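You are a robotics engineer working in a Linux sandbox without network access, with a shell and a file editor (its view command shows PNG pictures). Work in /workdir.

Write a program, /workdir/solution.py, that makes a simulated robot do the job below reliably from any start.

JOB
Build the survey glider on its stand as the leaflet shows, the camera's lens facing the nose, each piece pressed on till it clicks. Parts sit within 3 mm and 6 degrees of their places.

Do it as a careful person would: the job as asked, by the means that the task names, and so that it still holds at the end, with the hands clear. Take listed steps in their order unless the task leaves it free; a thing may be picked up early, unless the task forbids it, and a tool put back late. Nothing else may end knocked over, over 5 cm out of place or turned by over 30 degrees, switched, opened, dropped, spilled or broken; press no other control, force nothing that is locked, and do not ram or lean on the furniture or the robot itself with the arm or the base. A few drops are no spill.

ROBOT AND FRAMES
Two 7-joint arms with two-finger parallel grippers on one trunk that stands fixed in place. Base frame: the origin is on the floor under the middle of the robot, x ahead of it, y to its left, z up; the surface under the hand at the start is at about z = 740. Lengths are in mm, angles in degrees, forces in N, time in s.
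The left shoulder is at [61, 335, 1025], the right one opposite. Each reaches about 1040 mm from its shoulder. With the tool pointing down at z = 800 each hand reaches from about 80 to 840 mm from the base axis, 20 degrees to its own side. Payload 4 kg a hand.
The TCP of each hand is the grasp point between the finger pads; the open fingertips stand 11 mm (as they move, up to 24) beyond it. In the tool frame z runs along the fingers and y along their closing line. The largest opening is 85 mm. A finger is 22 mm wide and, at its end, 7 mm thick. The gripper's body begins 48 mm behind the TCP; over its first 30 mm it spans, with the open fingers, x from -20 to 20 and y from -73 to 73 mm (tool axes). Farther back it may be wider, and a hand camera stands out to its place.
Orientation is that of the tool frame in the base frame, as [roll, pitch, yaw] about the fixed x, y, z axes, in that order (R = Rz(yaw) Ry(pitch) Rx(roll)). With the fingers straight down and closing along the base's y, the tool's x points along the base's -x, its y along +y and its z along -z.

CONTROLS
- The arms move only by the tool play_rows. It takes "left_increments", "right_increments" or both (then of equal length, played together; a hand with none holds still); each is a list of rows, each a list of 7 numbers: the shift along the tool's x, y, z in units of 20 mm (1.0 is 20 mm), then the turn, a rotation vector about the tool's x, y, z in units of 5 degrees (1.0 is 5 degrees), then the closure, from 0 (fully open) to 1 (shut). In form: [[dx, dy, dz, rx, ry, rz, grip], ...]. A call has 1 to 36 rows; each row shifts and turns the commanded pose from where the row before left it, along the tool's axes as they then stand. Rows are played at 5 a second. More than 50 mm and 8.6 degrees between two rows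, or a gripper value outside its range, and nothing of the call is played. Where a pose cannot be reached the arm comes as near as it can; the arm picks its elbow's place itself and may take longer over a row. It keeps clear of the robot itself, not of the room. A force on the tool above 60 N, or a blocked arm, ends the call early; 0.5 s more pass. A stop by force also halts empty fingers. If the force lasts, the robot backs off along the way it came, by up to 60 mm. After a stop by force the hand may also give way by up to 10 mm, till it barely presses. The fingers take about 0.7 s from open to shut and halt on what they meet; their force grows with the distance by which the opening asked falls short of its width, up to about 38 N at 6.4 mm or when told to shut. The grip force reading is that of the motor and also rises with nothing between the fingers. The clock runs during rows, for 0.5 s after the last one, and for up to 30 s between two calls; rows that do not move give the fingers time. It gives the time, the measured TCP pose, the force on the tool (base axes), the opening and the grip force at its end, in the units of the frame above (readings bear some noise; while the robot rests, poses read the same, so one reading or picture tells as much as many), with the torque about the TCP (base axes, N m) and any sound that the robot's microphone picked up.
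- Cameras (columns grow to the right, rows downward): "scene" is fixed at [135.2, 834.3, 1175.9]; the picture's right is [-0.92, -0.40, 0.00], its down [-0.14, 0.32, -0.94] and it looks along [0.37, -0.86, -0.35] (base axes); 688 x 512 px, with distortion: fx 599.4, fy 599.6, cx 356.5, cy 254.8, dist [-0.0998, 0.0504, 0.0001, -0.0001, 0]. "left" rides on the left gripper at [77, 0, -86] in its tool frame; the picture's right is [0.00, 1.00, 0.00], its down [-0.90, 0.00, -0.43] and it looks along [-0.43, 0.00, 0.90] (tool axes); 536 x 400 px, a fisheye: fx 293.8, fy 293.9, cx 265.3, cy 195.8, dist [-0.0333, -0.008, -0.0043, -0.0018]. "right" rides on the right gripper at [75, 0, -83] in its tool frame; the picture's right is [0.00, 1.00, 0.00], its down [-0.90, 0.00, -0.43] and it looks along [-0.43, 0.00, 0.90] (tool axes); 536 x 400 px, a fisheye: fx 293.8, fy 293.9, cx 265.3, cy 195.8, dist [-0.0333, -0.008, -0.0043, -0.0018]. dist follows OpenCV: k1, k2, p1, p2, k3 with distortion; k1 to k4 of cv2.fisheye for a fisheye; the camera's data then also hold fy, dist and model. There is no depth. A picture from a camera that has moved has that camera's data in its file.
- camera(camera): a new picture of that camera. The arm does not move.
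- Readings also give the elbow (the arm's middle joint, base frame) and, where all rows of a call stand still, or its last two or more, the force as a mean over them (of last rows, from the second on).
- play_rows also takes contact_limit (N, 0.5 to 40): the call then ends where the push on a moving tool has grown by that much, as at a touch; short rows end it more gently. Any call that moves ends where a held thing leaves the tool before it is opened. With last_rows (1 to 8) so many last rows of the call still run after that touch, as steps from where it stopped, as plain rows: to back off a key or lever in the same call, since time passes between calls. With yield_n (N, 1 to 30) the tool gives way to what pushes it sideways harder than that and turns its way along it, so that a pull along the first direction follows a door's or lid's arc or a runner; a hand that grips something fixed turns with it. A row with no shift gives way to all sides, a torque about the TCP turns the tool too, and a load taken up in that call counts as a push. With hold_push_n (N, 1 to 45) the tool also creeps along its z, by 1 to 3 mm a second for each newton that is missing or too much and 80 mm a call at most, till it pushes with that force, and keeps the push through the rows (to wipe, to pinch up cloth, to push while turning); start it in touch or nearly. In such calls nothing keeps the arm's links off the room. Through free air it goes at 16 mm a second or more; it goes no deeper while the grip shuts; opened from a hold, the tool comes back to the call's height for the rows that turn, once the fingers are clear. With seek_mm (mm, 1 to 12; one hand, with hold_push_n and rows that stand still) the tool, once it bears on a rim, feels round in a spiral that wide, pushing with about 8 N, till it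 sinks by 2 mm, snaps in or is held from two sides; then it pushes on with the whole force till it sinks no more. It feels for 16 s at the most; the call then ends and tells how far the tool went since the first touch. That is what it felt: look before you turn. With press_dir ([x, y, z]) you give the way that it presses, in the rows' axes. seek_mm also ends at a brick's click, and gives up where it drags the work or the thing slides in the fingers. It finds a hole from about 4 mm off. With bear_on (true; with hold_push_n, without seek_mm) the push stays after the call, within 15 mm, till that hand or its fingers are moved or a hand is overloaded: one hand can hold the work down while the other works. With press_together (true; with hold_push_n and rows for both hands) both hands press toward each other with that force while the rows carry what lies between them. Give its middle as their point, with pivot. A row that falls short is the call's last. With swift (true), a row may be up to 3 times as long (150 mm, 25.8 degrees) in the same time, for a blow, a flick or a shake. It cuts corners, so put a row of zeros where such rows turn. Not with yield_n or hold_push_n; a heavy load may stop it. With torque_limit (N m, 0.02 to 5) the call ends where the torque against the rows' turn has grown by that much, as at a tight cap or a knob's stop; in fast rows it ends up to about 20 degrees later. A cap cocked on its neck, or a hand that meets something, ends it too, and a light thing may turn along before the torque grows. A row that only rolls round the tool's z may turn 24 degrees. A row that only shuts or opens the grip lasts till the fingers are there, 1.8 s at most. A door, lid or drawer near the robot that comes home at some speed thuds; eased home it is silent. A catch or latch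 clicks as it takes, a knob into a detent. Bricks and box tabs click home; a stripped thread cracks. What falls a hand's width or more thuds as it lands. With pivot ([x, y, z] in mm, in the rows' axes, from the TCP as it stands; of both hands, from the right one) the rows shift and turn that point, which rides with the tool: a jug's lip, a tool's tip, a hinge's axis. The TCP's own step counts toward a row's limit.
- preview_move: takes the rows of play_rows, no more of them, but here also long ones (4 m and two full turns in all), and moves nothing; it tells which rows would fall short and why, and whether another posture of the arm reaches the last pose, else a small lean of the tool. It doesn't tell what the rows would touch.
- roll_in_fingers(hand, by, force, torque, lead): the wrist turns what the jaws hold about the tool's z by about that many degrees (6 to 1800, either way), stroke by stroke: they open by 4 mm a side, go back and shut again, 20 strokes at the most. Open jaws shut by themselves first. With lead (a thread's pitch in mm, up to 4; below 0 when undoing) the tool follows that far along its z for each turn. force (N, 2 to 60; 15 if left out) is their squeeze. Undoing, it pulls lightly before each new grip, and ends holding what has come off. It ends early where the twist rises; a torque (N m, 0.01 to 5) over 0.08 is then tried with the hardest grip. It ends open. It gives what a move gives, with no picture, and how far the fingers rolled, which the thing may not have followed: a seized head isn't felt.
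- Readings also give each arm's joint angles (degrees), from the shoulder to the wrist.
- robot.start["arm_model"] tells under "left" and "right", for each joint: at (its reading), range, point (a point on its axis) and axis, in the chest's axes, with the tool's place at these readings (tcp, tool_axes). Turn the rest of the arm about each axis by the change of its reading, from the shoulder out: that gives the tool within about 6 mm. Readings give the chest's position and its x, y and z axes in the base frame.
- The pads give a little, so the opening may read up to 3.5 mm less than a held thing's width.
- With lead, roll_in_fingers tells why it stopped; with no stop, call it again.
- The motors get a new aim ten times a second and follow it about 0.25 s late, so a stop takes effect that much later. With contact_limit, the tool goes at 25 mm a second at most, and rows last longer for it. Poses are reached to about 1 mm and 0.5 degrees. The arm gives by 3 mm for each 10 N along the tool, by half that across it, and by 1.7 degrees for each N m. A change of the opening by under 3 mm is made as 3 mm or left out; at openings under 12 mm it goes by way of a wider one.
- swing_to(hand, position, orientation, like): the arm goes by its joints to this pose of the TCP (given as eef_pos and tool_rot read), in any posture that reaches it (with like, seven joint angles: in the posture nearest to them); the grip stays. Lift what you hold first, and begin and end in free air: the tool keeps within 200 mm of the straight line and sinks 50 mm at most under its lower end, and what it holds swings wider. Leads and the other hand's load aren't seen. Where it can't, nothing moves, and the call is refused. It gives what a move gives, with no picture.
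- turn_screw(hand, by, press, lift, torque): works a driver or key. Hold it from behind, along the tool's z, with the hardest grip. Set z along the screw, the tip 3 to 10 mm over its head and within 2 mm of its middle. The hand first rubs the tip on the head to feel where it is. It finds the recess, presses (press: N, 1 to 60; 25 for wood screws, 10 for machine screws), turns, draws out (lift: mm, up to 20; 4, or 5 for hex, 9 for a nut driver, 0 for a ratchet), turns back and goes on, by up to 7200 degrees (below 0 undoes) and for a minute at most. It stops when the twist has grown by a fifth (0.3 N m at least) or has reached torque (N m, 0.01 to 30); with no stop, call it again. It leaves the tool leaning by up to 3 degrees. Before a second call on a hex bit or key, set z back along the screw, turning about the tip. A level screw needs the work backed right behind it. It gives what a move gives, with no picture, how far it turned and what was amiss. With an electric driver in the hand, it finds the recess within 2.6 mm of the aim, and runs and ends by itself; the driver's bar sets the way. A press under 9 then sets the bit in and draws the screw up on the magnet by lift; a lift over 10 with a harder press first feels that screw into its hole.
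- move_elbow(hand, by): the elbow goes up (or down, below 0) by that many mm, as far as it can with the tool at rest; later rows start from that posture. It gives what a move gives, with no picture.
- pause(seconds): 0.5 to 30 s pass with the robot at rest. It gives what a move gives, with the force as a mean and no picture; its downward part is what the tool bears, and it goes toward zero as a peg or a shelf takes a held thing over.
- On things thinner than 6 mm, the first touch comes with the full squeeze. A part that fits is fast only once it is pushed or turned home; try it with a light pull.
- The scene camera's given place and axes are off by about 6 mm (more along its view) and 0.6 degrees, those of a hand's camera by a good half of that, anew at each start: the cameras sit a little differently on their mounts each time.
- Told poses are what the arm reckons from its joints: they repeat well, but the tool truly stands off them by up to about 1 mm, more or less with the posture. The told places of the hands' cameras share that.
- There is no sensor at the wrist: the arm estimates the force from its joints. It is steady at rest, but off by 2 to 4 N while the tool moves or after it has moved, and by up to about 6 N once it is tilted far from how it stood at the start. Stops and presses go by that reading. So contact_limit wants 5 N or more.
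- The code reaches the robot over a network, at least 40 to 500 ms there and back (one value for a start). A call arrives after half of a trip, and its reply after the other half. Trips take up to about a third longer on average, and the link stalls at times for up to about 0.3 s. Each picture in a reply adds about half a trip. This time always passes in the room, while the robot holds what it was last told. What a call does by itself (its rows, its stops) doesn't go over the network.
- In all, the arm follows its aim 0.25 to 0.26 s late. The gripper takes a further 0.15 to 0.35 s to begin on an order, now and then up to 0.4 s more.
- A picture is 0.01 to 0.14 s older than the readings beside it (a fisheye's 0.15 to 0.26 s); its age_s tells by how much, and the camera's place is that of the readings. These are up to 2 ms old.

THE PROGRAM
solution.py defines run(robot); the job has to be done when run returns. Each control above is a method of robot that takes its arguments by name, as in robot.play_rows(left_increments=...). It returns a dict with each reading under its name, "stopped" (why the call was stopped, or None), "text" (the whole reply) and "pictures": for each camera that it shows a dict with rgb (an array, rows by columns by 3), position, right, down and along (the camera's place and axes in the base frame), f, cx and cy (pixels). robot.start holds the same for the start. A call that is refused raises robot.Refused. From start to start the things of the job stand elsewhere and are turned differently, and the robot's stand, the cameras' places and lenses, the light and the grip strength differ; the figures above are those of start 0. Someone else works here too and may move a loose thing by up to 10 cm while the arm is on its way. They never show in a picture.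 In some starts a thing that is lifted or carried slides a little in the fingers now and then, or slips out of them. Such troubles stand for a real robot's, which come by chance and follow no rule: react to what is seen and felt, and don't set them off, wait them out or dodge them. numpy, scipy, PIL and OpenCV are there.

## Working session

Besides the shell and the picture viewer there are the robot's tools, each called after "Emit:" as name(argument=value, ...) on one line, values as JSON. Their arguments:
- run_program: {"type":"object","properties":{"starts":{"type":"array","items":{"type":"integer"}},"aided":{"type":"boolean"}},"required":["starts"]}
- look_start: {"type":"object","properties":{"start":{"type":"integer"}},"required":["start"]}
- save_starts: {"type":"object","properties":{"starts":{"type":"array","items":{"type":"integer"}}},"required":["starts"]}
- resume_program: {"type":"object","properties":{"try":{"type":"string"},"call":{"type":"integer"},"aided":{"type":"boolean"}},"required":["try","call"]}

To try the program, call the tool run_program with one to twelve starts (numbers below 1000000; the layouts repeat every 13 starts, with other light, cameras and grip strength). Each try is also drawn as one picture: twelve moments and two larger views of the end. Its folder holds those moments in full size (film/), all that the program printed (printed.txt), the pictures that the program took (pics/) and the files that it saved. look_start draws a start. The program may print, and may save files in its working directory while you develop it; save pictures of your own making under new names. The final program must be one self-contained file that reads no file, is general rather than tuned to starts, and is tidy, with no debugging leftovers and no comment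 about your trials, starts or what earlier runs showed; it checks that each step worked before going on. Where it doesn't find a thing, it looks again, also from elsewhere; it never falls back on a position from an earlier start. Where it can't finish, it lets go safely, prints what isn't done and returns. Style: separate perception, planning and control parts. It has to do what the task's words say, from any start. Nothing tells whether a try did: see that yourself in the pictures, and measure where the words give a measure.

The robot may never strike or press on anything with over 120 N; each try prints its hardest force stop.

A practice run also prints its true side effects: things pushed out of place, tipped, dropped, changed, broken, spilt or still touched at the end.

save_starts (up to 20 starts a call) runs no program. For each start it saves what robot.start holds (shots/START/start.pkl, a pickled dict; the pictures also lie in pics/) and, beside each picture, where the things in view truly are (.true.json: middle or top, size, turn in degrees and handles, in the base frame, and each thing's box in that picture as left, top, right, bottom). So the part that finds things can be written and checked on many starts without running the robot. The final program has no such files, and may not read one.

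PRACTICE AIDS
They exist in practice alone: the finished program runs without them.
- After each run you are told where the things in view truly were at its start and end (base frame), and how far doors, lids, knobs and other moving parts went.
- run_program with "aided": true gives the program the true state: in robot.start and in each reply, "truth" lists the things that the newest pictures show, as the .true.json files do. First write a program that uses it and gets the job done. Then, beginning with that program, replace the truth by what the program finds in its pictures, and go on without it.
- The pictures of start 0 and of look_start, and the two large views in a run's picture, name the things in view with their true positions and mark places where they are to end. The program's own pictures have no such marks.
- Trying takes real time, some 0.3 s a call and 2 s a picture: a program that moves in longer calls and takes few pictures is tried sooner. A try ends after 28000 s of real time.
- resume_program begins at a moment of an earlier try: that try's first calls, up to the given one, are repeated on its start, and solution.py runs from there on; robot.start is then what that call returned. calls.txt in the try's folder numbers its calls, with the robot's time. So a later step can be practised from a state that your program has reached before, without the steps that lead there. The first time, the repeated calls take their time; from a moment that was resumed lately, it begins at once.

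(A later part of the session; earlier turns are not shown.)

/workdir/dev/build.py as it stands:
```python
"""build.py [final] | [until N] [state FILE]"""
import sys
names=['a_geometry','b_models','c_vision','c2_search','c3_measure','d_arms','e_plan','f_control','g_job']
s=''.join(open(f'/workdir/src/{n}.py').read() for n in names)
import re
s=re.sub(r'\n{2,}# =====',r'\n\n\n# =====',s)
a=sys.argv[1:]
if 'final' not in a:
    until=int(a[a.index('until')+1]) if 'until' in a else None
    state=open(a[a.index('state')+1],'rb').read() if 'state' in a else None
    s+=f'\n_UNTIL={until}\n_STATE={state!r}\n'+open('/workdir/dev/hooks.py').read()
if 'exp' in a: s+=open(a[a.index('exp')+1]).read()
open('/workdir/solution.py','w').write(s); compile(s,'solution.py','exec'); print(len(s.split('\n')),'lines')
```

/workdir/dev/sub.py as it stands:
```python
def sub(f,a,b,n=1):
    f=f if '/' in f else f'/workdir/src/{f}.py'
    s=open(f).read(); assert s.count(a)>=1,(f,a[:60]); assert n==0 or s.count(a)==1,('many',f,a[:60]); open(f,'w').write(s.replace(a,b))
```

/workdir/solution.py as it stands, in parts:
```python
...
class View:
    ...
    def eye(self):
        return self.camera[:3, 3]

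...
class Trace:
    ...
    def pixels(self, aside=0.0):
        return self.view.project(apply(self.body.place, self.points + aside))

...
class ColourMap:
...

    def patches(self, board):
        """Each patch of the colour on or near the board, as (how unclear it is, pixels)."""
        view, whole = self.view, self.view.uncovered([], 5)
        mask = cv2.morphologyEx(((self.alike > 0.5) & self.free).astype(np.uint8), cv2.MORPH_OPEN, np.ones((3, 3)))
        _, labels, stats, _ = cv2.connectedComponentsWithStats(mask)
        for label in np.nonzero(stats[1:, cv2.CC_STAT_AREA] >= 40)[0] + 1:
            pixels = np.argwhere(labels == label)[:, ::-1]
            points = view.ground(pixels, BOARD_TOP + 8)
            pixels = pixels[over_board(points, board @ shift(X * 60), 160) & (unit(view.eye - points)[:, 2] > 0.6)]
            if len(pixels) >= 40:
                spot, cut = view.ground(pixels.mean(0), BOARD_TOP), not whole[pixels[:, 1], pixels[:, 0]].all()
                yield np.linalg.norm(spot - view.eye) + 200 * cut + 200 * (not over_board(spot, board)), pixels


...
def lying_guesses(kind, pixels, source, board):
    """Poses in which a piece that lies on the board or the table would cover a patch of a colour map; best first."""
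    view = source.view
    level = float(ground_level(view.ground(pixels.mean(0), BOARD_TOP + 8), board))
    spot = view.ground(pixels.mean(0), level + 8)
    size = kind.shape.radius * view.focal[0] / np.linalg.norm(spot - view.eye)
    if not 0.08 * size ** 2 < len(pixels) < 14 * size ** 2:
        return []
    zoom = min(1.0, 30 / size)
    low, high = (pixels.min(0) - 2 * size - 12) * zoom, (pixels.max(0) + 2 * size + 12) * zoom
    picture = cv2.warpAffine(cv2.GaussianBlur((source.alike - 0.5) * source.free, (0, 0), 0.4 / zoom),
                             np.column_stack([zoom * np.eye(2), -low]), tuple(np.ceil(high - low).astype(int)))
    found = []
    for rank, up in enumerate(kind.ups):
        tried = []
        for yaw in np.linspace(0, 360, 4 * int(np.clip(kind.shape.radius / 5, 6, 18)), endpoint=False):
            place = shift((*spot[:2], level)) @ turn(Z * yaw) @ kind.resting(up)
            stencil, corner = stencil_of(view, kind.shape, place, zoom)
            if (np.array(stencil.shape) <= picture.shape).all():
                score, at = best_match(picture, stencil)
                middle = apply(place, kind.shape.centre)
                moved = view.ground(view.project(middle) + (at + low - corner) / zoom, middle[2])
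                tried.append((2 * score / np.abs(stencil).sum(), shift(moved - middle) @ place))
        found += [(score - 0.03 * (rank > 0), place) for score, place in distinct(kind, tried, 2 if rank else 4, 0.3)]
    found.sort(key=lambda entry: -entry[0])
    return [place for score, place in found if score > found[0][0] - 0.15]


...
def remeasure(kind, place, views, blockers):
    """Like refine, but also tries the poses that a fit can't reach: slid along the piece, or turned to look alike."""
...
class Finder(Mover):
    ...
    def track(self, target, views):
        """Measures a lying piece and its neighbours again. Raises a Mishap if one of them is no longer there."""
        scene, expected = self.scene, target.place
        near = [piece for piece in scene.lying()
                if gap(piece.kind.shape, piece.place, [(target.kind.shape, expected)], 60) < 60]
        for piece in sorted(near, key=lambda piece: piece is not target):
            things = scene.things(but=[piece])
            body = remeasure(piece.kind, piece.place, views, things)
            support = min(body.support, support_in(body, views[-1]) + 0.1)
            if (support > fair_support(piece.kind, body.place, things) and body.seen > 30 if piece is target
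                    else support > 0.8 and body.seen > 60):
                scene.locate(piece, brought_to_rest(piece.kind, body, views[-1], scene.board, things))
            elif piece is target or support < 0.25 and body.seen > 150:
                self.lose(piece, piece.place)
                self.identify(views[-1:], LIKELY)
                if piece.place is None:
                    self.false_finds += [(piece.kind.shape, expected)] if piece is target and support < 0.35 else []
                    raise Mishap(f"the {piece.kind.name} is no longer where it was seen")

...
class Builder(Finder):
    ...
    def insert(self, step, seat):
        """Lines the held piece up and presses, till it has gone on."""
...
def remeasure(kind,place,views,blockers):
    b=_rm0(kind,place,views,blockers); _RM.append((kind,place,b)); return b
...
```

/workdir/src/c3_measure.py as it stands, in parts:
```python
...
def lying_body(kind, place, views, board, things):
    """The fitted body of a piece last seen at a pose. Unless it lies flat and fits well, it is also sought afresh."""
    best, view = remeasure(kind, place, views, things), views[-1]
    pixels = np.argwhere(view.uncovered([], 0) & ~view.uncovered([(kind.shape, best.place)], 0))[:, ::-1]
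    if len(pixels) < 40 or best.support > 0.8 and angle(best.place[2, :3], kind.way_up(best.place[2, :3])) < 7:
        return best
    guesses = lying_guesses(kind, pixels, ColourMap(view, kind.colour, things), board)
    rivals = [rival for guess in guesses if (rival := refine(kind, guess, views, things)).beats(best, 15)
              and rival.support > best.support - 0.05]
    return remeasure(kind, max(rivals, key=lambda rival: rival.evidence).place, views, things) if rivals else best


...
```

```bash
cd /workdir; cat src/c_vision.py; cat dev/sub.py; head -60 dev/views.py
```

```text
# ======================================================================================================
# Perception: pictures, colours and outline fitting
# ======================================================================================================

BOARD_GREEN = np.array([81.0, 100.0, 88.7], np.float32)
LOOKS = {"dark": ["dark", "black", "neutral"],  # Glossy black mirrors the lamp and its neighbours.
         "hole": ["black", "neutral", "board"]}


def board_colour(rgb):
    """The colour of the board in a picture, or None if it shows too little of it."""
    small = cv2.resize(rgb, None, fx=0.25, fy=0.25, interpolation=cv2.INTER_AREA).reshape(-1, 3) + 4.0
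    red, blue = np.log(small[:, 0] / small[:, 1]), np.log(small[:, 2] / small[:, 1])
    green = (red < -0.03) & (red > -0.55) & (blue < 0.03) & (blue > -0.45) & (small[:, 1] > 35)
    return np.median(small[green], 0) if green.mean() > 0.03 else None


def likeness(colour, rgb):
    """How much (0 to 1) balanced pixels look like one of the kit's colours."""
    a, b = np.log(rgb[..., 0] / rgb[..., 1]), np.log(rgb[..., 2] / rgb[..., 1])
    light = np.log(rgb.max(-1) / BOARD_GREEN[1])
    if colour == "blue":
        return ramp(b, 0.12, 0.3) * ramp(b - a, 0.25, 0.5)
    if colour == "red":
        return ramp(a, 0.15, 0.35) * ramp(b + 0.25 * a, -0.15, 0.0)
    if colour == "orange":
        return ramp(a, 0.3, 0.45) * ramp(-b - 0.25 * a, 0.0, 0.2)
    if colour == "yellow":
        return ramp(-b, 0.45, 0.7) * ramp(a, 0.48, 0.36)
    if colour == "teal":
        return ramp(-a, 0.35, 0.55) * ramp(b, 0.25, 0.15) * ramp(b - 0.25 * a, -0.16, -0.06)
    if colour == "green":
        return ramp(-a, 0.28, 0.42) * ramp(-b, 0.2, 0.32)
    if colour == "board":
        return ramp(-a, 0.04, 0.14) * ramp(-a, 0.6, 0.45) * ramp(b, 0.12, 0.02)
    if colour == "wood":
        return ramp(a, 0.0, 0.08) * ramp(a - b, 0.12, 0.25) * ramp(a, 0.5, 0.38)
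    if colour == "black":
        return ramp(light, 0.2, -1.0) * np.maximum(ramp(a, -0.14, -0.04), ramp(light, -0.7, -1.1))
    neutral = ramp(a, -0.17, -0.07) * ramp(a - b, 0.33, 0.2) * ramp(b - a, 0.4, 0.25)
    if colour == "neutral":
        return neutral
    if colour == "white":
        return neutral * ramp(light, -0.3, 0.5)
    if colour == "grey":
        return np.maximum(neutral * ramp(light, 1.0, 0.6), ramp(light, -0.9, -1.3))
    return np.maximum(neutral * ramp(light, 0.5, 0.2), ramp(light, -0.9, -1.3))


def pixel_grid(size):
    return np.stack(np.meshgrid(np.arange(size[1]), np.arange(size[0])), -1).astype(float)


class View:
    """A hand camera's fisheye picture, balanced on the board's green.

    mount is the camera's pose in the tool frame; hands are the (shape, pose) of the hands that may hide things.
    """

    def __init__(self, picture, tool, mount, green, hands=()):
        self.rgb = (picture["rgb"].astype(np.float32) + 4) * (BOARD_GREEN / green).astype(np.float32)
        self.focal = np.array([picture["f"], picture["fy"]])
        self.middle = np.array([picture["cx"], picture["cy"]])
        self.bend = np.asarray(picture["dist"], float)
        self.tool, self.mount, self.hands, self.maps = tool, mount, list(hands), {}

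    @property
    def camera(self):
        return self.tool @ self.mount

    @property
    def eye(self):
        return self.camera[:3, 3]

    def seen_from(self, tool, hands):
        """The same picture, taken to be made with the hand elsewhere."""
        view = copy.copy(self)
        view.tool, view.hands = tool, hands
        return view

    def project(self, points):
        local = apply(inverse(self.camera), points)
        off = np.maximum(np.hypot(local[..., 0], local[..., 1]), 1e-9)
        theta = np.minimum(np.arctan2(off, local[..., 2]), 1.35)
        bent = theta * np.polyval([*self.bend[::-1], 1], theta ** 2)
        return local[..., :2] * (bent / off)[..., None] * self.focal + self.middle

    def ground(self, pixels, height):
        """Where the rays through pixels meet a level plane; far away for those that don't."""
        off = (pixels - self.middle) / self.focal
        theta = np.linspace(0, 1.35, 200)
        theta = np.interp(np.linalg.norm(off, axis=-1), theta * np.polyval([*self.bend[::-1], 1], theta ** 2), theta)
        rays = np.concatenate([unit(off) * np.sin(theta)[..., None], np.cos(theta)[..., None]], -1)
        rays = rays @ self.camera[:3, :3].T
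        return self.eye + rays * (height - self.eye[2]) / np.minimum(rays[..., 2:], -1e-3)

    def patch(self, solid, place):
        """The polygon that a solid covers in the picture."""
        points = apply(place, solid.skin if solid.radius > 60 else solid.corners)
        return cv2.convexHull(self.project(points).astype(np.float32))[:, 0]

    def uncovered(self, things, margin=2):
        """The mask of the pixels that show neither a hand nor one of these (shape, pose)."""
        pixels = pixel_grid(self.rgb.shape)
        mask = self.shows(pixels).astype(np.uint8)
        for shape, place in [*things, *self.hands]:
            for solid in shape.solids:
                if (apply(place, solid.centre) - self.eye) @ self.camera[:3, 2] > 15:
                    cv2.fillConvexPoly(mask, self.patch(solid, place).round().astype(np.int32), 0)
        return cv2.erode(mask, np.ones((2 * margin + 1,) * 2, np.uint8)) > 0

    def alike(self, colour):
        if colour not in self.maps:
            self.maps[colour] = likeness(colour, cv2.GaussianBlur(self.rgb, (0, 0), 0.8)).astype(np.float32)
        return self.maps[colour]

    def shows(self, pixels, margin=4):
        height, width = self.rgb.shape[:2]
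        inside = (pixels > margin).all(-1) & (pixels < [width - margin, height - margin]).all(-1)
        return inside & (np.linalg.norm(pixels - self.middle, axis=-1) < 0.53 * width - margin)

    def sample(self, pixels):
        """The colours at a 2-D array of pixels."""
        return cv2.remap(self.rgb, pixels.astype(np.float32), None, cv2.INTER_LINEAR,
                         borderMode=cv2.BORDER_REPLICATE)


@dataclass
class Body:
    """A shape being fitted. It is expected at prior, within slack (mm, then degrees) along the given axes."""
    shape: Shape
    place: np.ndarray
    slack: tuple = (20, 20, 20, 30, 30, 30)
    axes: np.ndarray = field(default_factory=lambda: np.eye(3))
    pivot: np.ndarray = None
    support: float = 0.0
    evidence: float = 0.0
    seen: float = 0.0
    traces: list = None

    def __post_init__(self):
        self.prior = self.place.copy()
        self.pivot = self.shape.centre if self.pivot is None else np.asarray(self.pivot, float)

    def stiffness(self):
        """How firmly the body is drawn back to its prior, for a shift and a turn in base axes."""
        axes = np.kron(np.eye(2), self.axes)
        return axes / np.square(self.slack) @ axes.T

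    def beats(self, other, margin):
        """Whether this fit explains clearly more than another, and not just by hiding more of its outline."""
        return self.evidence > other.evidence + margin and self.support * self.seen > other.support * other.seen


def outline(view, shape, place, blockers=()):
    """The visible points of a shape's outline, as a list of (solid, indices into its points)."""
    eye = apply(inverse(place), view.eye)
    found, aims, colours = [], [], []
    for solid in shape.solids:
        if solid.colour is not None:
            facing = np.einsum("ijk,ik->ij", solid.sides, eye - solid.points) > 0
            index = np.nonzero(facing[:, 0] != facing[:, 1])[0]
            index = index[view.shows(view.project(apply(place, solid.points[index])))]
            found.append((solid, index))
            aims.append(solid.points[index] + 0.5 * outward(solid, index, eye))
            colours += [solid.colour] * len(index)
    aims, colours = apply(place, np.vstack(aims)) - view.eye, np.array(colours, str)
    rays, depth = unit(aims), np.linalg.norm(aims, axis=1)
    free = np.ones(len(rays), bool)
    for other, other_place in [(shape, place), *blockers, *view.hands]:
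        there = inverse(other_place)
        other_eye, other_rays = apply(there, view.eye), rays @ there[:3, :3].T
        for solid in other.solids:
            entry = solid.entry(other_eye, other_rays)
            free &= ~((entry < depth - 1) | (np.isfinite(entry) & (colours == solid.colour)))
    splits = np.split(free, np.cumsum([len(index) for _, index in found])[:-1])
    return [(solid, index[keep]) for (solid, index), keep in zip(found, splits) if keep.any()]


def outward(solid, index, eye):
    """Unit vectors across the line of sight that point out of a solid at points of its outline."""
    normal = unit(cross(solid.steps[index], solid.points[index] - eye))
    return normal * np.sign((normal * solid.sides[index].sum(1)).sum(1))[:, None]


def ending(alike):
    """How clearly (0 to 1) a likeness ends at each step of some profiles, leaving out four steps at either end."""
    inner = np.maximum(alike[:, 1:-7], np.maximum(alike[:, 2:-6], alike[:, 3:-5]))
    outer = np.minimum(alike[:, 6:-2], alike[:, 7:-1])
    return ramp(inner - outer, -0.1, 0.6) * (0.25 + 0.75 * inner)


class Trace:
    """The outline of a body in one view, and the edges of the picture that go with it."""

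    def __init__(self, view, body, blockers):
        self.view, self.body = view, body
        self.parts = outline(view, body.shape, body.place, blockers)
        eye = apply(inverse(body.place), view.eye)
        none = [np.zeros((0, 3))]
        self.points = np.vstack(none + [solid.points[index] for solid, index in self.parts])
        steps = np.vstack(none + [solid.steps[index] for solid, index in self.parts])
        out = np.vstack(none + [outward(solid, index, eye) for solid, index in self.parts])
        self.colours = np.array([solid.colour for solid, index in self.parts for _ in index], str)
        pixels = self.pixels()
        along = self.pixels(steps) - pixels
        self.length = np.linalg.norm(along, axis=1)
        self.normal = unit(along[:, ::-1] * [1, -1])
        self.normal *= np.sign((self.normal * (self.pixels(out) - pixels)).sum(1))[:, None]
        self.edges, self.trust = pixels, np.zeros(len(pixels))

    def pixels(self, aside=0.0):
        return self.view.project(apply(self.body.place, self.points + aside))

    def search(self, reach):
        """Looks across the outline, up to reach pixels, for the edge where the body's colour ends."""
        if not len(self.points):
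            return
        pixels, steps = self.pixels(), np.arange(-reach - 4, reach + 5)
        line = pixels[:, None] + steps[:, None] * self.normal[:, None]
        side = (self.normal[:, ::-1] * [0.7, -0.7])[:, None]
        profile = (self.view.sample(line + side) + self.view.sample(line - side)) / 2
        change = np.linalg.norm(profile[:, 2:] - profile[:, :-2], axis=2) / (profile[:, 1:-1].mean(2) + 60)
        before, here, after = change[:, 2:-4], change[:, 3:-3], change[:, 4:-2]
        trust = np.zeros(here.shape)
        for colour in np.unique(self.colours):
            rows = self.colours == colour
            trust[rows] = np.max([ending(likeness(look, profile[rows])) for look in LOOKS.get(colour, [colour])], 0)
        trust *= ((here >= before) & (here > after)) * ramp(here, 0.03, 0.14)
        merit = trust * np.sqrt(here) * np.exp(-0.6 * (steps[4:-4] / reach) ** 2)
        pick = np.arange(len(line)), merit.argmax(1)
        fine = 0.5 * (after[pick] - before[pick]) / np.maximum(2 * here[pick] - before[pick] - after[pick], 1e-6)
        self.edges = pixels + (steps[4:-4][pick[1]] + np.clip(fine, -0.5, 0.5))[:, None] * self.normal
        self.trust = trust[pick]

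    def misses(self):
        return ((self.edges - self.pixels()) * self.normal).sum(1)

    def slopes(self, pivot):
        """How the outline moves across itself for a shift of the body and for a turn about a point (base axes)."""
        points = apply(self.body.place, self.points)
        pixels = self.view.project(points + np.vstack([np.zeros(3), 0.1 * np.eye(3)])[:, None])
        by_shift = 10 * ((pixels[1:] - pixels[0]) * self.normal).sum(-1).T
        return np.hstack([by_shift, np.radians(cross(points - pivot, by_shift))])

    def weights(self, spread):
        doubt = (1 + (self.misses() / spread) ** 2) * (0.3 + spread)
        return self.trust * np.minimum(self.length / 3, 1.5) / doubt ** 2


def fit(bodies, views, blockers=(), reaches=(10, 5, 3, 2), loose=()):
    """Moves the bodies till their outlines lie on the edges in all views, and rates each body.

    loose lists (views, slack): the common mount of these views is fitted too, within that slack about the TCP.
    """
    group = {view: len(bodies) + i for i, (members, _) in enumerate(loose) for view in members}
    mounts = [(members[0], members[0].mount) for members, _ in loose]
    stiffness = block_diag(*[body.stiffness() for body in bodies], *[np.diag(1 / np.square(s)) for _, s in loose])
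    for reach in reaches:
        traces = [(i, Trace(view, body, [*blockers, *[(b.shape, b.place) for b in bodies if b is not body]]))
                  for i, body in enumerate(bodies) for view in views]
        for spread in (0.7 * reach, 0.35 * reach):
            for _, trace in traces:
                trace.search(reach)
            for _ in range(2):
                strays = [offset(body.place, body.prior, body.pivot) for body in bodies]
                strays += [offset(np.eye(4), mount @ inverse(view.mount)) for view, mount in mounts]
                matrix, pull = stiffness, stiffness @ np.concatenate(strays)
                for i, trace in traces:
                    slopes = np.zeros((len(trace.points), len(pull) // 6, 6))
                    slopes[:, i] = trace.slopes(apply(bodies[i].place, bodies[i].pivot))
                    if trace.view in group:
                        tool = trace.view.tool
                        slopes[:, group[trace.view]] = -trace.slopes(tool[:3, 3]) @ np.kron(np.eye(2), tool[:3, :3])
                    slopes = slopes.reshape(-1, len(pull))
                    weighted = slopes.T * trace.weights(spread)
                    matrix, pull = matrix + weighted @ slopes, pull + weighted @ trace.misses()
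                steps = np.linalg.solve(matrix, pull).reshape(-1, 6)
                for body, step in zip(bodies, steps):
                    body.place = shift(step[:3]) @ turn(step[3:], apply(body.place, body.pivot)) @ body.place
                for view, i in group.items():
                    view.mount = shift(steps[i, :3]) @ turn(steps[i, 3:]) @ view.mount
    for i, body in enumerate(bodies):
        rate(body, [trace for j, trace in traces if j == i])


def rate(body, traces):
    """Sets how many pixels of a body's outline are in view, the share of them that lies on edges, and the
    evidence for the body: what lies on edges less what doesn't, with the small second colours counted extra."""
    length = np.concatenate([trace.length for trace in traces])
    colours = np.concatenate([trace.colours for trace in traces])
    agree = np.concatenate([trace.trust * np.exp(-0.5 * (trace.misses() / 1.1) ** 2) for trace in traces])
    solid = colours != "hole"
    body.traces, body.seen = traces, float(length[solid].sum())
    body.support = float(length[solid] @ agree[solid] / max(body.seen, 1.0))
    body.evidence = float(length * np.where(colours == body.shape.solids[0].colour, 1, 2) @ (agree - 0.35))
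def sub(f,a,b,n=1):
    f=f if '/' in f else f'/workdir/src/{f}.py'
    s=open(f).read(); assert s.count(a)>=1,(f,a[:60]); assert n==0 or s.count(a)==1,('many',f,a[:60]); open(f,'w').write(s.replace(a,b))
from replay import *
from PIL import Image
class RunData:
    def __init__(s,run):
        s.d=run_dir(run); s.st=pickle.load(open(sorted(glob.glob(s.d+'/state_*.pkl'))[0],'rb'))
        s.reads=[r for n,k,r in records(s.d+'/calls.pkl')]; s.times={int(l.split()[0]):float(l.split()[1]) for l in open(s.d+'/calls.txt') if l.split()[0].isdigit()}
        s.pics={int(os.path.basename(f).split('_')[0]):f[:-5] for f in glob.glob(s.d+'/pics/*.json') if not os.path.basename(f).startswith('000')}
        cams=[int(l.split()[0]) for l in open(s.d+'/calls.txt') if 'camera' in l and l.split()[0].isdigit()]; s.pics=dict(zip(cams,[s.pics[n] for n in sorted(s.pics)]))
    def view(s,n):
        f=s.pics[n]; h=f.split('_')[-1]; p=json.load(open(f+'.json')); p['rgb']=np.array(Image.open(f+'.png').convert('RGB'))
        r=[r for r in s.reads if r['t']<=s.times[n]][-1]; b=builder({**s.st,'reading':r}); v=b.eyes.view(h,p); v.n=n; v.hand=h; return v
    def after(s,t,count=1):
        """views taken just after the reading at time t"""
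        return [s.view(n) for n in sorted(s.pics) if s.times[n]>=t-.05][:count] if 0 else [s.view(n) for n in [n for n in sorted(s.pics) if s.times[n]>=t-.05][:count]]
    def state(s,t):
        best=None
        for f in sorted(glob.glob(s.d+'/state_*.pkl')+glob.glob(s.d+'/mishap_*.pkl')):
            st=pickle.load(open(f,'rb'))
            if st['reading']['t']<=t and (best is None or st['reading']['t']>=best['reading']['t']): best=st
        return best
```

```bash
cd /workdir; python3 dev/build.py >/dev/null; python3 dev/track2.py
```

```text
[638.5] 0.59 20 81
   [ 272. -370.  756.] [ 0. -1.  0.] 0.38 3 117
   [ 256. -449.  756.] [ 0.71 -0.71  0.  ] 0.05 -33 109
   [ 255. -365.  756.] [0.71 0.71 0.  ] 0.15 -21 105
   [ 270. -384.  756.] [ 0.5  -0.87  0.  ] 0.19 -20 123
   [ 267. -357.  768.] [0. 0. 1.] 0.09 -30 116
   [ 267. -357.  768.] [0. 0. 1.] 0.09 -30 116
  true 0.9 58 104
[638.5, 642.3] 0.61 48 183
   [ 267. -400.  768.] [0. 0. 1.] 0.17 -45 249
   [ 267. -400.  768.] [0. 0. 1.] 0.17 -45 249
   [ 253. -360.  756.] [0.87 0.5  0.  ] 0.05 -56 187
   [ 275. -409.  756.] [ 0. -1.  0.] 0.23 -28 243
   [ 251. -444.  756.] [0.71 0.71 0.  ] 0.11 -35 144
   [ 245. -432.  756.] [ 1. -0.  0.] 0.01 -64 191
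  true 0.88 123 230
[737.1] 0.75 32 80
   [ 274. -454.  756.] [ 0. -1.  0.] 0.27 -8 102
   [ 273. -365.  756.] [ 0.26 -0.97  0.  ] 0.36 1 124
   [ 272. -383.  756.] [ 0.5  -0.87  0.  ] 0.38 4 122
   [ 254. -375.  756.] [0.87 0.5  0.  ] 0.09 -23 88
   [ 268. -370.  768.] [0. 0. 1.] 0.09 -30 117
   [ 268. -370.  768.] [0. 0. 1.] 0.09 -30 117
  true 0.81 46 101
[737.1, 740.8] 0.73 65 170
   [ 247. -398.  756.] [0.87 0.5  0.  ] 0.13 -38 177
   [ 262. -390.  768.] [0. 0. 1.] 0.14 -51 248
   [ 262. -390.  768.] [0. 0. 1.] 0.14 -51 248
   [ 247. -423.  756.] [0.97 0.26 0.  ] 0.13 -40 184
   [ 251. -409.  756.] [ 0.97 -0.26  0.  ] 0.11 -53 215
   [ 267. -403.  756.] [0.26 0.97 0.  ] 0.12 -56 239
  true 0.81 106 230
```

```bash
cd /workdir; cp -r src dev/backups/src_0400; cp solution.py dev/backups/solution_dev_0400.py; cat > /tmp/e.py <<'EOF'
import sys; sys.path.insert(0,'/workdir/dev')
from sub import sub
sub('c2_search','''    picture = cv2.warpAffine(cv2.GaussianBlur((source.alike - 0.5) * source.free, (0, 0), 0.4 / zoom),
                             np.column_stack([zoom * np.eye(2), -low]), tuple(np.ceil(high - low).astype(int)))
''','''    picture = cv2.warpAffine(cv2.GaussianBlur(source.around(pixels, size / 2), (0, 0), 0.4 / zoom),
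                             np.column_stack([zoom * np.eye(2), -low]), tuple(np.ceil(high - low).astype(int)))
''')
sub('c2_search','''    def patches(self, board):
''','''    def around(self, pixels, reach):
        """The map from -0.5 to 0.5, and 0 where it can't tell. Out of reach of a patch the colour counts little."""
        off_patch = np.ones(self.free.shape, np.uint8)
        off_patch[pixels[:, 1], pixels[:, 0]] = 0
        near = cv2.distanceTransform(off_patch, cv2.DIST_L2, 3) < reach
        return np.minimum(self.alike - 0.5, np.where(near, 0.5, 0.1).astype(np.float32)) * self.free

    def patches(self, board):
''')
sub('c3_measure','rival.support > best.support - 0.05]','rival.support > max(0.6, best.support - 0.05)]')
sub('g_job','body = remeasure(piece.kind, piece.place, views, things)','''body = (lying_body(piece.kind, piece.place, views, scene.board, things) if piece is target
                    else remeasure(piece.kind, piece.place, views, things))''')
EOF
python3 /tmp/e.py; python3 dev/build.py >/dev/null; python3 dev/track2.py
```

```text
[638.5] 0.59 20 81
   [ 307. -383.  756.] [0.87 0.5  0.  ] 0.91 58 104
  true 0.9 58 104
[638.5, 642.3] 0.61 48 183
   [ 307. -383.  756.] [0.87 0.5  0.  ] 0.88 123 230
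   [ 319. -375.  768.] [0. 0. 1.] 0.4 16 310
   [ 319. -375.  768.] [0. 0. 1.] 0.39 14 310
  true 0.88 123 230
[737.1] 0.75 32 80
   [ 307. -383.  756.] [0.87 0.5  0.  ] 0.81 46 101
   [ 319. -376.  768.] [0. 0. 1.] 0.42 10 137
   [ 319. -376.  768.] [0. 0. 1.] 0.42 10 137
  true 0.81 46 101
[737.1, 740.8] 0.73 65 170
   [ 307. -384.  756.] [0.87 0.5  0.  ] 0.8 103 226
   [ 320. -377.  768.] [0. 0. 1.] 0.44 27 314
   [ 320. -377.  768.] [0. 0. 1.] 0.44 27 314
  true 0.81 106 230
```

```bash
cd /workdir; ls runs | tr '\n' ' '; echo; (timeout 560 python3 dev/surv3.py 029_start48 029_start49 029_start50 029_start51 029_start52 029_start53 024_start42 024_start43 024_start44 > /tmp/s3a.txt 2>&1 &) ; timeout 560 python3 dev/track1.py 029_start48 029_start49 029_start50 029_start51 029_start52 029_start53; sleep 5; cat /tmp/s3a.txt
```

```text
002_start0 003_start0 004_start0 005_start0 006_start18 007_start13 008_start15 008_start20 010_start1 010_start2 010_start3 010_start4 010_start5 010_start6 011_start3 012_start3 013_start3 014_start3 014_start4 015_start3 016_start3 017_start0 017_start1 017_start2 017_start4 018_start0 019_start10 019_start11 019_start12 019_start5 019_start6 019_start7 019_start8 019_start9 020_start14 020_start26 020_start28 020_start29 020_start30 020_start31 020_start32 020_start33 020_start34 020_start35 020_start36 020_start37 021_start19 021_start23 021_start27 021_start38 021_start39 021_start41 022_start0 022_start3 022_start4 022_start7 022_start9 023_start0 023_start3 023_start4 023_start7 024_start42 024_start43 024_start44 024_start45 024_start46 024_start47 025_start7 026_start7 027_start4 028_start0 029_start48 029_start49 029_start50 029_start51 029_start52 029_start53 
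029_start48 82 short pin 0.59/20 -> 0.91/58 [18. 38.] [ 306. -385.  753.]
029_start48 103 short pin 0.68/56 -> 0.81/106 [ 8. 97.] [ 303. -386.  752.]
029_start48 20 3s
029_start49 34 5s
029_start50 30 5s
029_start51 33 5s
029_start52 32 5s
029_start53 35 5s
029_start48 31s [] sta 0.76 gre 0.89 red 0.85 tai 0.89 bea 0.72 fin 0.80 win 0.85 cam 0.81 can 0.81 lon 0.76 lon 0.65 lon 0.78 lon 0.77 sho 0.89 sho 0.76
```

```bash
sleep 200; cat /tmp/s3a.txt
```

```text
029_start48 31s [] sta 0.76 gre 0.89 red 0.85 tai 0.89 bea 0.72 fin 0.80 win 0.85 cam 0.81 can 0.81 lon 0.76 lon 0.65 lon 0.78 lon 0.77 sho 0.89 sho 0.76
029_start49 38s [] sta 0.85 red 0.83 tai 0.81 gre 0.89 bea 0.70 fin 0.84 win 0.84 cam 0.79 can 0.86 lon 0.72 lon 0.87 lon 0.63 lon 0.53 sho 0.72 sho 0.77
029_start50 30s [] sta 0.65 gre 0.86 red 0.90 tai 0.90 bea 0.78 fin 0.86 win 0.89 cam 0.82 can 0.85 lon 0.93 lon 0.89 lon 0.87 lon 0.85 sho 0.84 sho 0.69
029_start51 20s [] sta 0.64 tai 0.92 red 0.91 gre 0.86 bea 0.76 fin 0.89 win 0.83 cam 0.82 can 0.67 lon 0.75 lon 0.77 lon 0.83 lon 0.74 sho 0.66 sho 0.76
029_start52 18s [] sta 0.68 tai 0.91 gre 0.85 red 0.88 bea 0.70 fin 0.86 win 0.81 cam 0.85 can 0.84 lon 0.90 lon 0.85 lon 0.79 lon 0.87 sho 0.75 sho 0.83
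029_start53 25s [] sta 0.56 gre 0.86 red 0.90 tai 0.93 bea 0.66 fin 0.87 win 0.79 cam 0.79 can 0.83 lon 0.88 lon 0.80 lon 0.81 sho 0.83 sho 0.78
024_start42 20s [] sta 0.68 gre 0.87 red 0.88 tai 0.82 bea 0.74 fin 0.90 win 0.66 cam 0.85 can 0.71 lon 0.75 lon 0.67 lon 0.81 lon 0.69 sho 0.91 sho 0.82
024_start43 19s [] sta 0.76 tai 0.82 gre 0.88 red 0.85 bea 0.75 fin 0.89 win 0.83 cam 0.86 can 0.73 lon 0.84 lon 0.78 lon 0.89 lon 0.73 sho 0.79 sho 0.84
```

```bash
cd /workdir; timeout 560 python3 dev/track1.py 024_start42 024_start43 024_start44 024_start45 024_start46 024_start47 021_start19 021_start23 021_start27 021_start38 021_start39 021_start41 022_start0 022_start3 022_start4 022_start7 022_start9 023_start0 023_start3 023_start4 023_start7 2>&1 | tail -60
```

```text
024_start42 33 6s
024_start43 32 5s
024_start44 39 7s
024_start45 34 4s
024_start46 87 short pin 0.81/133 -> 0.86/154 [ 2. 10.] [ 327. -333.  755.]
024_start46 33 5s
024_start47 28 3s
021_start19 33 4s
021_start23 32 5s
021_start27 12 2s
021_start38 57 short pin 0.66/40 -> 0.68/51 [8. 2.] [ 375. -210.  758.]
021_start38 59 short pin 0.57/77 -> 0.72/131 [  1. 175.] [ 374. -210.  756.]
021_start38 33 6s
021_start39 31 5s
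021_start41 2 1s
022_start0 2 1s
022_start3 13 2s
022_start4 2 1s
022_start7 12 2s
022_start9 7 8s
023_start0 16 2s
023_start3 37 long pin 0.13/-90 -> 0.92/291 [33. 92.] [ 396. -348.  755.]
023_start3 30 5s
023_start4 2 1s
023_start7 2 1s
```

```bash
cd /workdir; cat /tmp/s3a.txt | tail -1; grep -n -i "search" runs/02[0-9]*/log.txt | head -60; sed -n 1,200p dev/hooks.py | head -120
```

```text
024_start44 120s [] sta 0.66 tai 0.88 red 0.90 gre 0.92 bea 0.75 fin 0.84 win 0.87 cam 0.84 can 0.76 lon 0.92 lon 0.73 lon 0.41 lon 0.40 lon 0.76 sho 0.87 sho 0.48 sho 0.49
runs/020_start28/log.txt:85: 237.4  search ['long pin']
runs/020_start28/log.txt:115: 328.4  search ['long pin']
runs/020_start31/log.txt:122: 442.1  search ['short pin']
runs/020_start31/log.txt:174: 707.1  search ['red-tipped wing']
runs/020_start33/log.txt:243:1045.7  search ['fin']
runs/021_start23/log.txt:62: 244.4  search ['long pin']
runs/021_start23/log.txt:192: 688.3  search ['red-tipped wing']
runs/021_start27/log.txt:62: 171.6  search ['long pin']
runs/021_start27/log.txt:131: 400.1  search ['long pin']
runs/021_start38/log.txt:135: 487.7  search ['short pin']
runs/021_start41/log.txt:27:  67.7  search ['beam']
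runs/022_start0/log.txt:27:  72.2  search ['beam']
runs/022_start0/log.txt:29:  88.2  search ['beam']
runs/022_start0/log.txt:35: 138.5  search ['beam']
runs/022_start0/log.txt:39: 185.6  search ['beam']
runs/022_start0/log.txt:43: 232.7  search ['beam']
runs/022_start0/log.txt:47: 279.8  search ['beam']
runs/022_start0/log.txt:51: 327.1  search ['beam']
runs/022_start0/log.txt:56: 377.6  search ['beam']
runs/022_start0/log.txt:58: 388.4  search ['beam']
runs/022_start3/log.txt:29:  86.7  search ['beam']
runs/022_start3/log.txt:85: 299.9  search ['long pin']
runs/022_start3/log.txt:210: 838.4  search ['long pin']
runs/022_start3/log.txt:229: 913.9  search ['long pin']
runs/022_start4/log.txt:27:  83.1  search ['beam']
runs/022_start4/log.txt:29: 100.7  search ['beam']
runs/022_start4/log.txt:31: 113.0  search ['beam']
runs/022_start4/log.txt:33: 130.7  search ['beam']
runs/022_start4/log.txt:35: 142.8  search ['beam']
runs/022_start4/log.txt:37: 155.2  search ['beam']
runs/022_start4/log.txt:39: 167.5  search ['beam']
runs/022_start4/log.txt:41: 179.9  search ['beam']
runs/022_start4/log.txt:43: 192.3  search ['beam']
runs/022_start7/log.txt:28:  92.7  search ['beam']
runs/022_start7/log.txt:79: 343.3  search ['long pin']
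runs/022_start7/log.txt:149: 571.0  search ['long pin']
runs/022_start9/log.txt:28:  98.9  search ['beam']
runs/022_start9/log.txt:48: 238.5  search ['beam']
runs/023_start0/log.txt:27:  83.7  search ['beam']
runs/023_start0/log.txt:76: 276.0  search ['long pin']
runs/023_start0/log.txt:143: 505.9  search ['short pin']
runs/023_start0/log.txt:151: 550.8  search ['short pin']
runs/023_start0/log.txt:159: 578.9  search ['short pin']
runs/023_start0/log.txt:170: 684.6  search ['short pin']
runs/023_start0/log.txt:202: 919.2  search ['short pin']
runs/023_start0/log.txt:211: 948.6  search ['short pin']
runs/023_start0/log.txt:219: 985.5  search ['short pin']
runs/023_start0/log.txt:227:1014.0  search ['short pin']
runs/023_start0/log.txt:239:1152.1  search ['short pin']
runs/023_start3/log.txt:28:  95.6  search ['beam']
runs/023_start3/log.txt:39: 140.5  search ['beam']
runs/023_start3/log.txt:86: 325.3  search ['long pin']
runs/023_start3/log.txt:156: 607.7  search ['short pin']
runs/023_start3/log.txt:166: 739.6  search ['short pin']
runs/023_start3/log.txt:174: 764.1  search ['short pin']
runs/023_start3/log.txt:203:1023.3  search ['short pin']
runs/023_start3/log.txt:211:1047.9  search ['short pin']
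runs/023_start3/log.txt:220:1123.4  search ['short pin']
runs/023_start3/log.txt:254:1241.5  search ['green-tipped wing']
runs/023_start3/log.txt:283:1395.0  search ['red-tipped wing']


# ---- DEV HOOKS ----
import pickle as _pk, time as _tm, traceback as _tb, os as _os
_LOG=open('log.txt','w'); _N=[0]; _B=[None]; _FITS=[]; _NF=[0]
def _log(*a): print(f"{_B[0].rig.reading['t']:6.1f}" if _B[0] else '',*a,file=_LOG,flush=True)
def _p(T): return f"{np.round(T[:3,3],1).tolist()}"
def _draw(traces,px=300,pad=14):
    traces=[t for t in traces if len(t.points)]
    if not traces: return np.zeros((px,px,3),np.uint8)
    v=traces[0].view; U=traces[0].pixels(); c=(U.min(0)+U.max(0))/2; half=max(45,(U.max(0)-U.min(0)).max()/2+pad+(25 if len(traces)>1 else 0)); s=px/2/half
    M=np.array([[s,0,px/2-s*c[0]],[0,s,px/2-s*c[1]]])
    im=cv2.warpAffine(v.rgb,M,(px,px),flags=cv2.INTER_CUBIC); im=(255*np.clip(im/260,0,1)**.75).astype(np.uint8)[:,:,::-1].copy()
    for t in traces:
        for u,e,w in zip(t.pixels(),t.edges,t.trust):
            q=u*s+M[:,2]; cv2.circle(im,(int(q[0]*8),int(q[1]*8)),6,(255,0,255) if t is traces[0] else (255,160,0),-1,cv2.LINE_AA,3)
    return im
def _shot(tag,bodies):
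    views=[]
    for t in bodies[0].traces or []:
        if t.view not in views: views.append(t.view)
    for v in views[-2:]:
        im=_draw([t for b in bodies for t in b.traces if t.view is v]); _N[0]+=1
        txt=f"{_N[0]} {tag} "+' '.join(f'{b.support:.2f}' for b in bodies)
        cv2.putText(im,txt,(4,14),0,.45,(0,0,0),3); cv2.putText(im,txt,(4,14),0,.45,(255,255,255),1)
        cv2.imwrite(f'ov_{_N[0]:04d}.jpg',im,[1,88])
    return _N[0]
_fit0=fit
def fit(bodies,*a,**k):
    _NF[0]+=1; _fit0(bodies,*a,**k); _FITS.append(list(bodies)); del _FITS[:-40]
def _wrap(cls,name,before=None,after=None):
    f=getattr(cls,name)
    def g(self,*a,**k):
        c=_tm.process_time(); st=before(self,*a,**k) if before else None
        try: r=f(self,*a,**k)
        except Exception as e:
            if not getattr(e,'_l',0): e._l=1; _log('  EXC',name,repr(e))
            if after and name.startswith('sight'): after(self,None,st,*a,**k)
            raise
        if after: after(self,r,st,*a,**k)
        return r
    setattr(cls,name,g)
def _g(g): return f"{g.grip.tips}{'XYZ'[np.abs(g.grip.closing).argmax()]} lean{g.family[1]}"
def _mv(self,r,st,hand,goal,*a,**k):
    d=apart(self.tool(hand),goal); dj=np.abs(self.joints(hand)-posture(hand,self.tool(hand)).joints).max()
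    if not r or self.reading['stopped'] or dj>75 or d[0]>2: _log('   move',hand,_p(goal),'off',np.round(d,1),'dj',round(dj),self.joints(hand).round().tolist(),(self.reading['stopped'] or '').split(';')[0][:90], [l for l in self.reading['text'].split('\n') if 'reach' in l or 'heard' in l])
_wrap(Rig,'move',after=_mv)
_wrap(Rig,'can_go',after=lambda s,r,st,h,legs:r or _log('   preview no',h,len(legs),_p(legs[-1][0]),_PV[0][:200]))
_PV=['']
_wrap(Builder,'watch',after=lambda s,r,st,h,p:_log('  watch',h,_p(s.rig.tool(h)),'eye',(apply(s.rig.tool(h),s.eyes.mount[h][:3,3])-p).round().tolist(),'setbacks',len(s.scene.setbacks)))
_wrap(Rig,'swing',after=lambda s,r,st,h,g:_log('   swing',h,r))
_play0=Rig.play
def _play(self,hand,rows,**o):
    t0=self.tool(hand)
    try: return _play0(self,hand,rows,**o)
    finally:
        R=self.reading; hl=[l for l in R['text'].split('\n') if 'heard' in l or 'since the first' in l]
        if 'hold_push_n' in o or o.get('contact_limit',0)>20: _log('   PRESS',o.get('hold_push_n'),o.get('seek_mm'),'moved',(self.tool(hand)[:3,3]-t0[:3,3]).round(1),'F',R[hand+'_contact_force'],'w',R[hand+'_grip_width'],hl,(R['stopped'] or '').split(': ',1)[-1].split(';')[0][:60])
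        elif hl or np.linalg.norm(R[hand+'_contact_force'])>9 or 'left the' in (R['stopped'] or ''): _log('   note',hand,_p(self.tool(hand)),'F',R[hand+'_contact_force'],'w',R[hand+'_grip_width'],hl,R['stopped'] or '')
Rig.play=_play
_wrap(Builder,'carry_out',before=lambda s,step:(_log('==',step.name,f'cpu {_tm.process_time():.0f}',f'mem {__import__("resource").getrusage(0).ru_maxrss//1000}'),_save(s)))
_wrap(Builder,'take',before=lambda s,p,q=None:_log(' take',p.hand,p.piece.kind.name,_p(p.piece.place),_g(p.grasp),f'c{p.cost:.1f} open{p.opening:.0f}','' if q else 'ASIDE'))
_wrap(Builder,'hand_over',before=lambda s,m:_log(' hand_over',_p(m.place),_g(m.grasp),f'c{m.cost:.1f}'))
_wrap(Builder,'put_down',before=lambda s:_log(' put_down'))
_wrap(Builder,'search',before=lambda s:_log(' search',[p.kind.name for p in s.scene.missing()]))
_wrap(Builder,'seat',before=lambda s,step,seat:_log(' seat',s.scene.hold.hand,_p(s.scene.base@seat)))
_wrap(Builder,'close_on',after=lambda s,r,st,h,k,t,w:_log('  closed',h,s.rig.opening(h),'for',w))
def _idf(s,r,st,views,least): 
    for p in st:
        _log('  found' if p.place is not None else '  not found',p.kind.name,_p(p.place) if p.place is not None else '',p.place[2,:3].round(2) if p.place is not None else '')
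_wrap(Builder,'identify',before=lambda s,*a:s.scene.missing(),after=_idf)
_rm0=remeasure; _RM=[]
def remeasure(kind,place,views,blockers):
    b=_rm0(kind,place,views,blockers); _RM.append((kind,place,b)); return b
_tr0=Builder.track
def _track(s,target,views):
    del _RM[:]
    try: _tr0(s,target,views)
    finally:
        if _RM:
            k,p,b=_RM[0]; n=_shot('track',[b]); _log(f'  track#{n}',' | '.join(f"{k.name} {b.support:.2f}/{support_in(b,views[-1]):.2f} d{(apply(b.place,k.shape.centre)-apply(p,k.shape.centre)).round(1).tolist()} a{apart(p,b.place)[1]:.0f}" for k,p,b in _RM[:4]))
Builder.track=_track
_hb0=held_body; _HB=[None]; _GB=[None]
def held_body(*a): n=_NF[0]; r=_hb0(*a); _HB[0]=r[0]; r[0].n=_NF[0]-n; return r
_rp0=mix_up_of; _RP=['']
def mix_up_of(kind,body,*a):
    r=_rp0(kind,body,*a); n=len(kind.mix_ups)
    if n: _RP[0]=f' flip{max(f[0].evidence for f in _FITS[-n:])-body.evidence:.0f}'
    return r
_gb0=glider_body
def glider_body(*a): _GB[0]=_gb0(*a); return _GB[0]
def _sh(s,r,st,*hands,with_glider=False):
    H=s.scene.hold; b=_HB[0]
    if b is None: _log('  held: glider lost',_GB[0].support,_shot('glider',[_GB[0]])); return
    bs=[b]
    if with_glider:
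        g=copy.copy(_GB[0]); g.traces=[copy.copy(t) for t in g.traces]; bs.append(g)
        for t,u in zip(g.traces,b.traces): t.view=u.view
    n=_shot('held',bs); d=H.inside@inverse(st[0]); x=''
    if with_glider and s.scene.base is not None:
        rel=inverse(s.scene.base)@b.place; x=f" G{g.support:.2f} d{(s.scene.base[:3,3]-st[1][:3,3]).round(1).tolist()} @{_p(rel)} tilt{angle(rel[:3,2],Z):.1f} yaw{np.degrees(np.arctan2(rel[1,0],rel[0,0])):.1f}"
    _log(f'  held#{n}',''.join(h[0] for h in hands),[round(support_in(b,t.view),2) for t in b.traces],f'n{b.n}',(apply(d,15*Z)-15*Z).round(1).tolist(),turn_between(np.eye(4),d).round(1).tolist(),x+_RP[0]); _RP[0]=''
def _shb(s,*a,**k): _HB[0]=None; return s.scene.hold.inside.copy(),s.scene.base
_wrap(Builder,'sight_held',before=_shb,after=_sh)
_sb0=seated_body
def seated_body(step,place,views,blockers):
    g=_GB[0]; b=_sb0(step,place,views,blockers); n=_shot('seated',[b,g]); _log(f'  seated#{n}',round(b.support,2),round(g.support,2),_p(inverse(place)@b.place),turn_between(place,b.place).round(1).tolist()); return b
def _state(s):
    sc=s.scene; H=sc.hold
    return dict(call=_CALLS[0],board=sc.board,leaflet=sc.leaflet,base=sc.base,done=len(STEPS)-len(sc.to_do),loose=[(p.kind.name,p.place) for p in sc.loose],told=s.eyes.told,mount=s.eyes.mount,green=s.eyes.green,aim=s.rig.aim,closure=s.rig.closure,
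        hold=H and (H.hand,sc.loose.index(H.piece),H.inside,[i for i,g in enumerate(H.piece.kind.grips) if g.tips==H.grip.tips and (g.closing==H.grip.closing).all()][0],H.passed),reading={k:v for k,v in s.rig.reading.items() if k!='pictures'})
_SF=open('sights.pkl','wb'); _PICS=[]
def _dumped(name):
    f=getattr(Builder,name)
    def g(s,*a,**k):
        st=_pk.dumps(_state(s)); n0=_N[0]; del _PICS[:]
        try: return f(s,*a,**k)
        finally: _pk.dump((name,n0+1,[STEPS.index(x) if isinstance(x,Step) else x for x in a],k,st,list(_PICS)),_SF); _SF.flush()
    setattr(Builder,name,g)
_dumped('sight_held'); _dumped('sight_seated')
```

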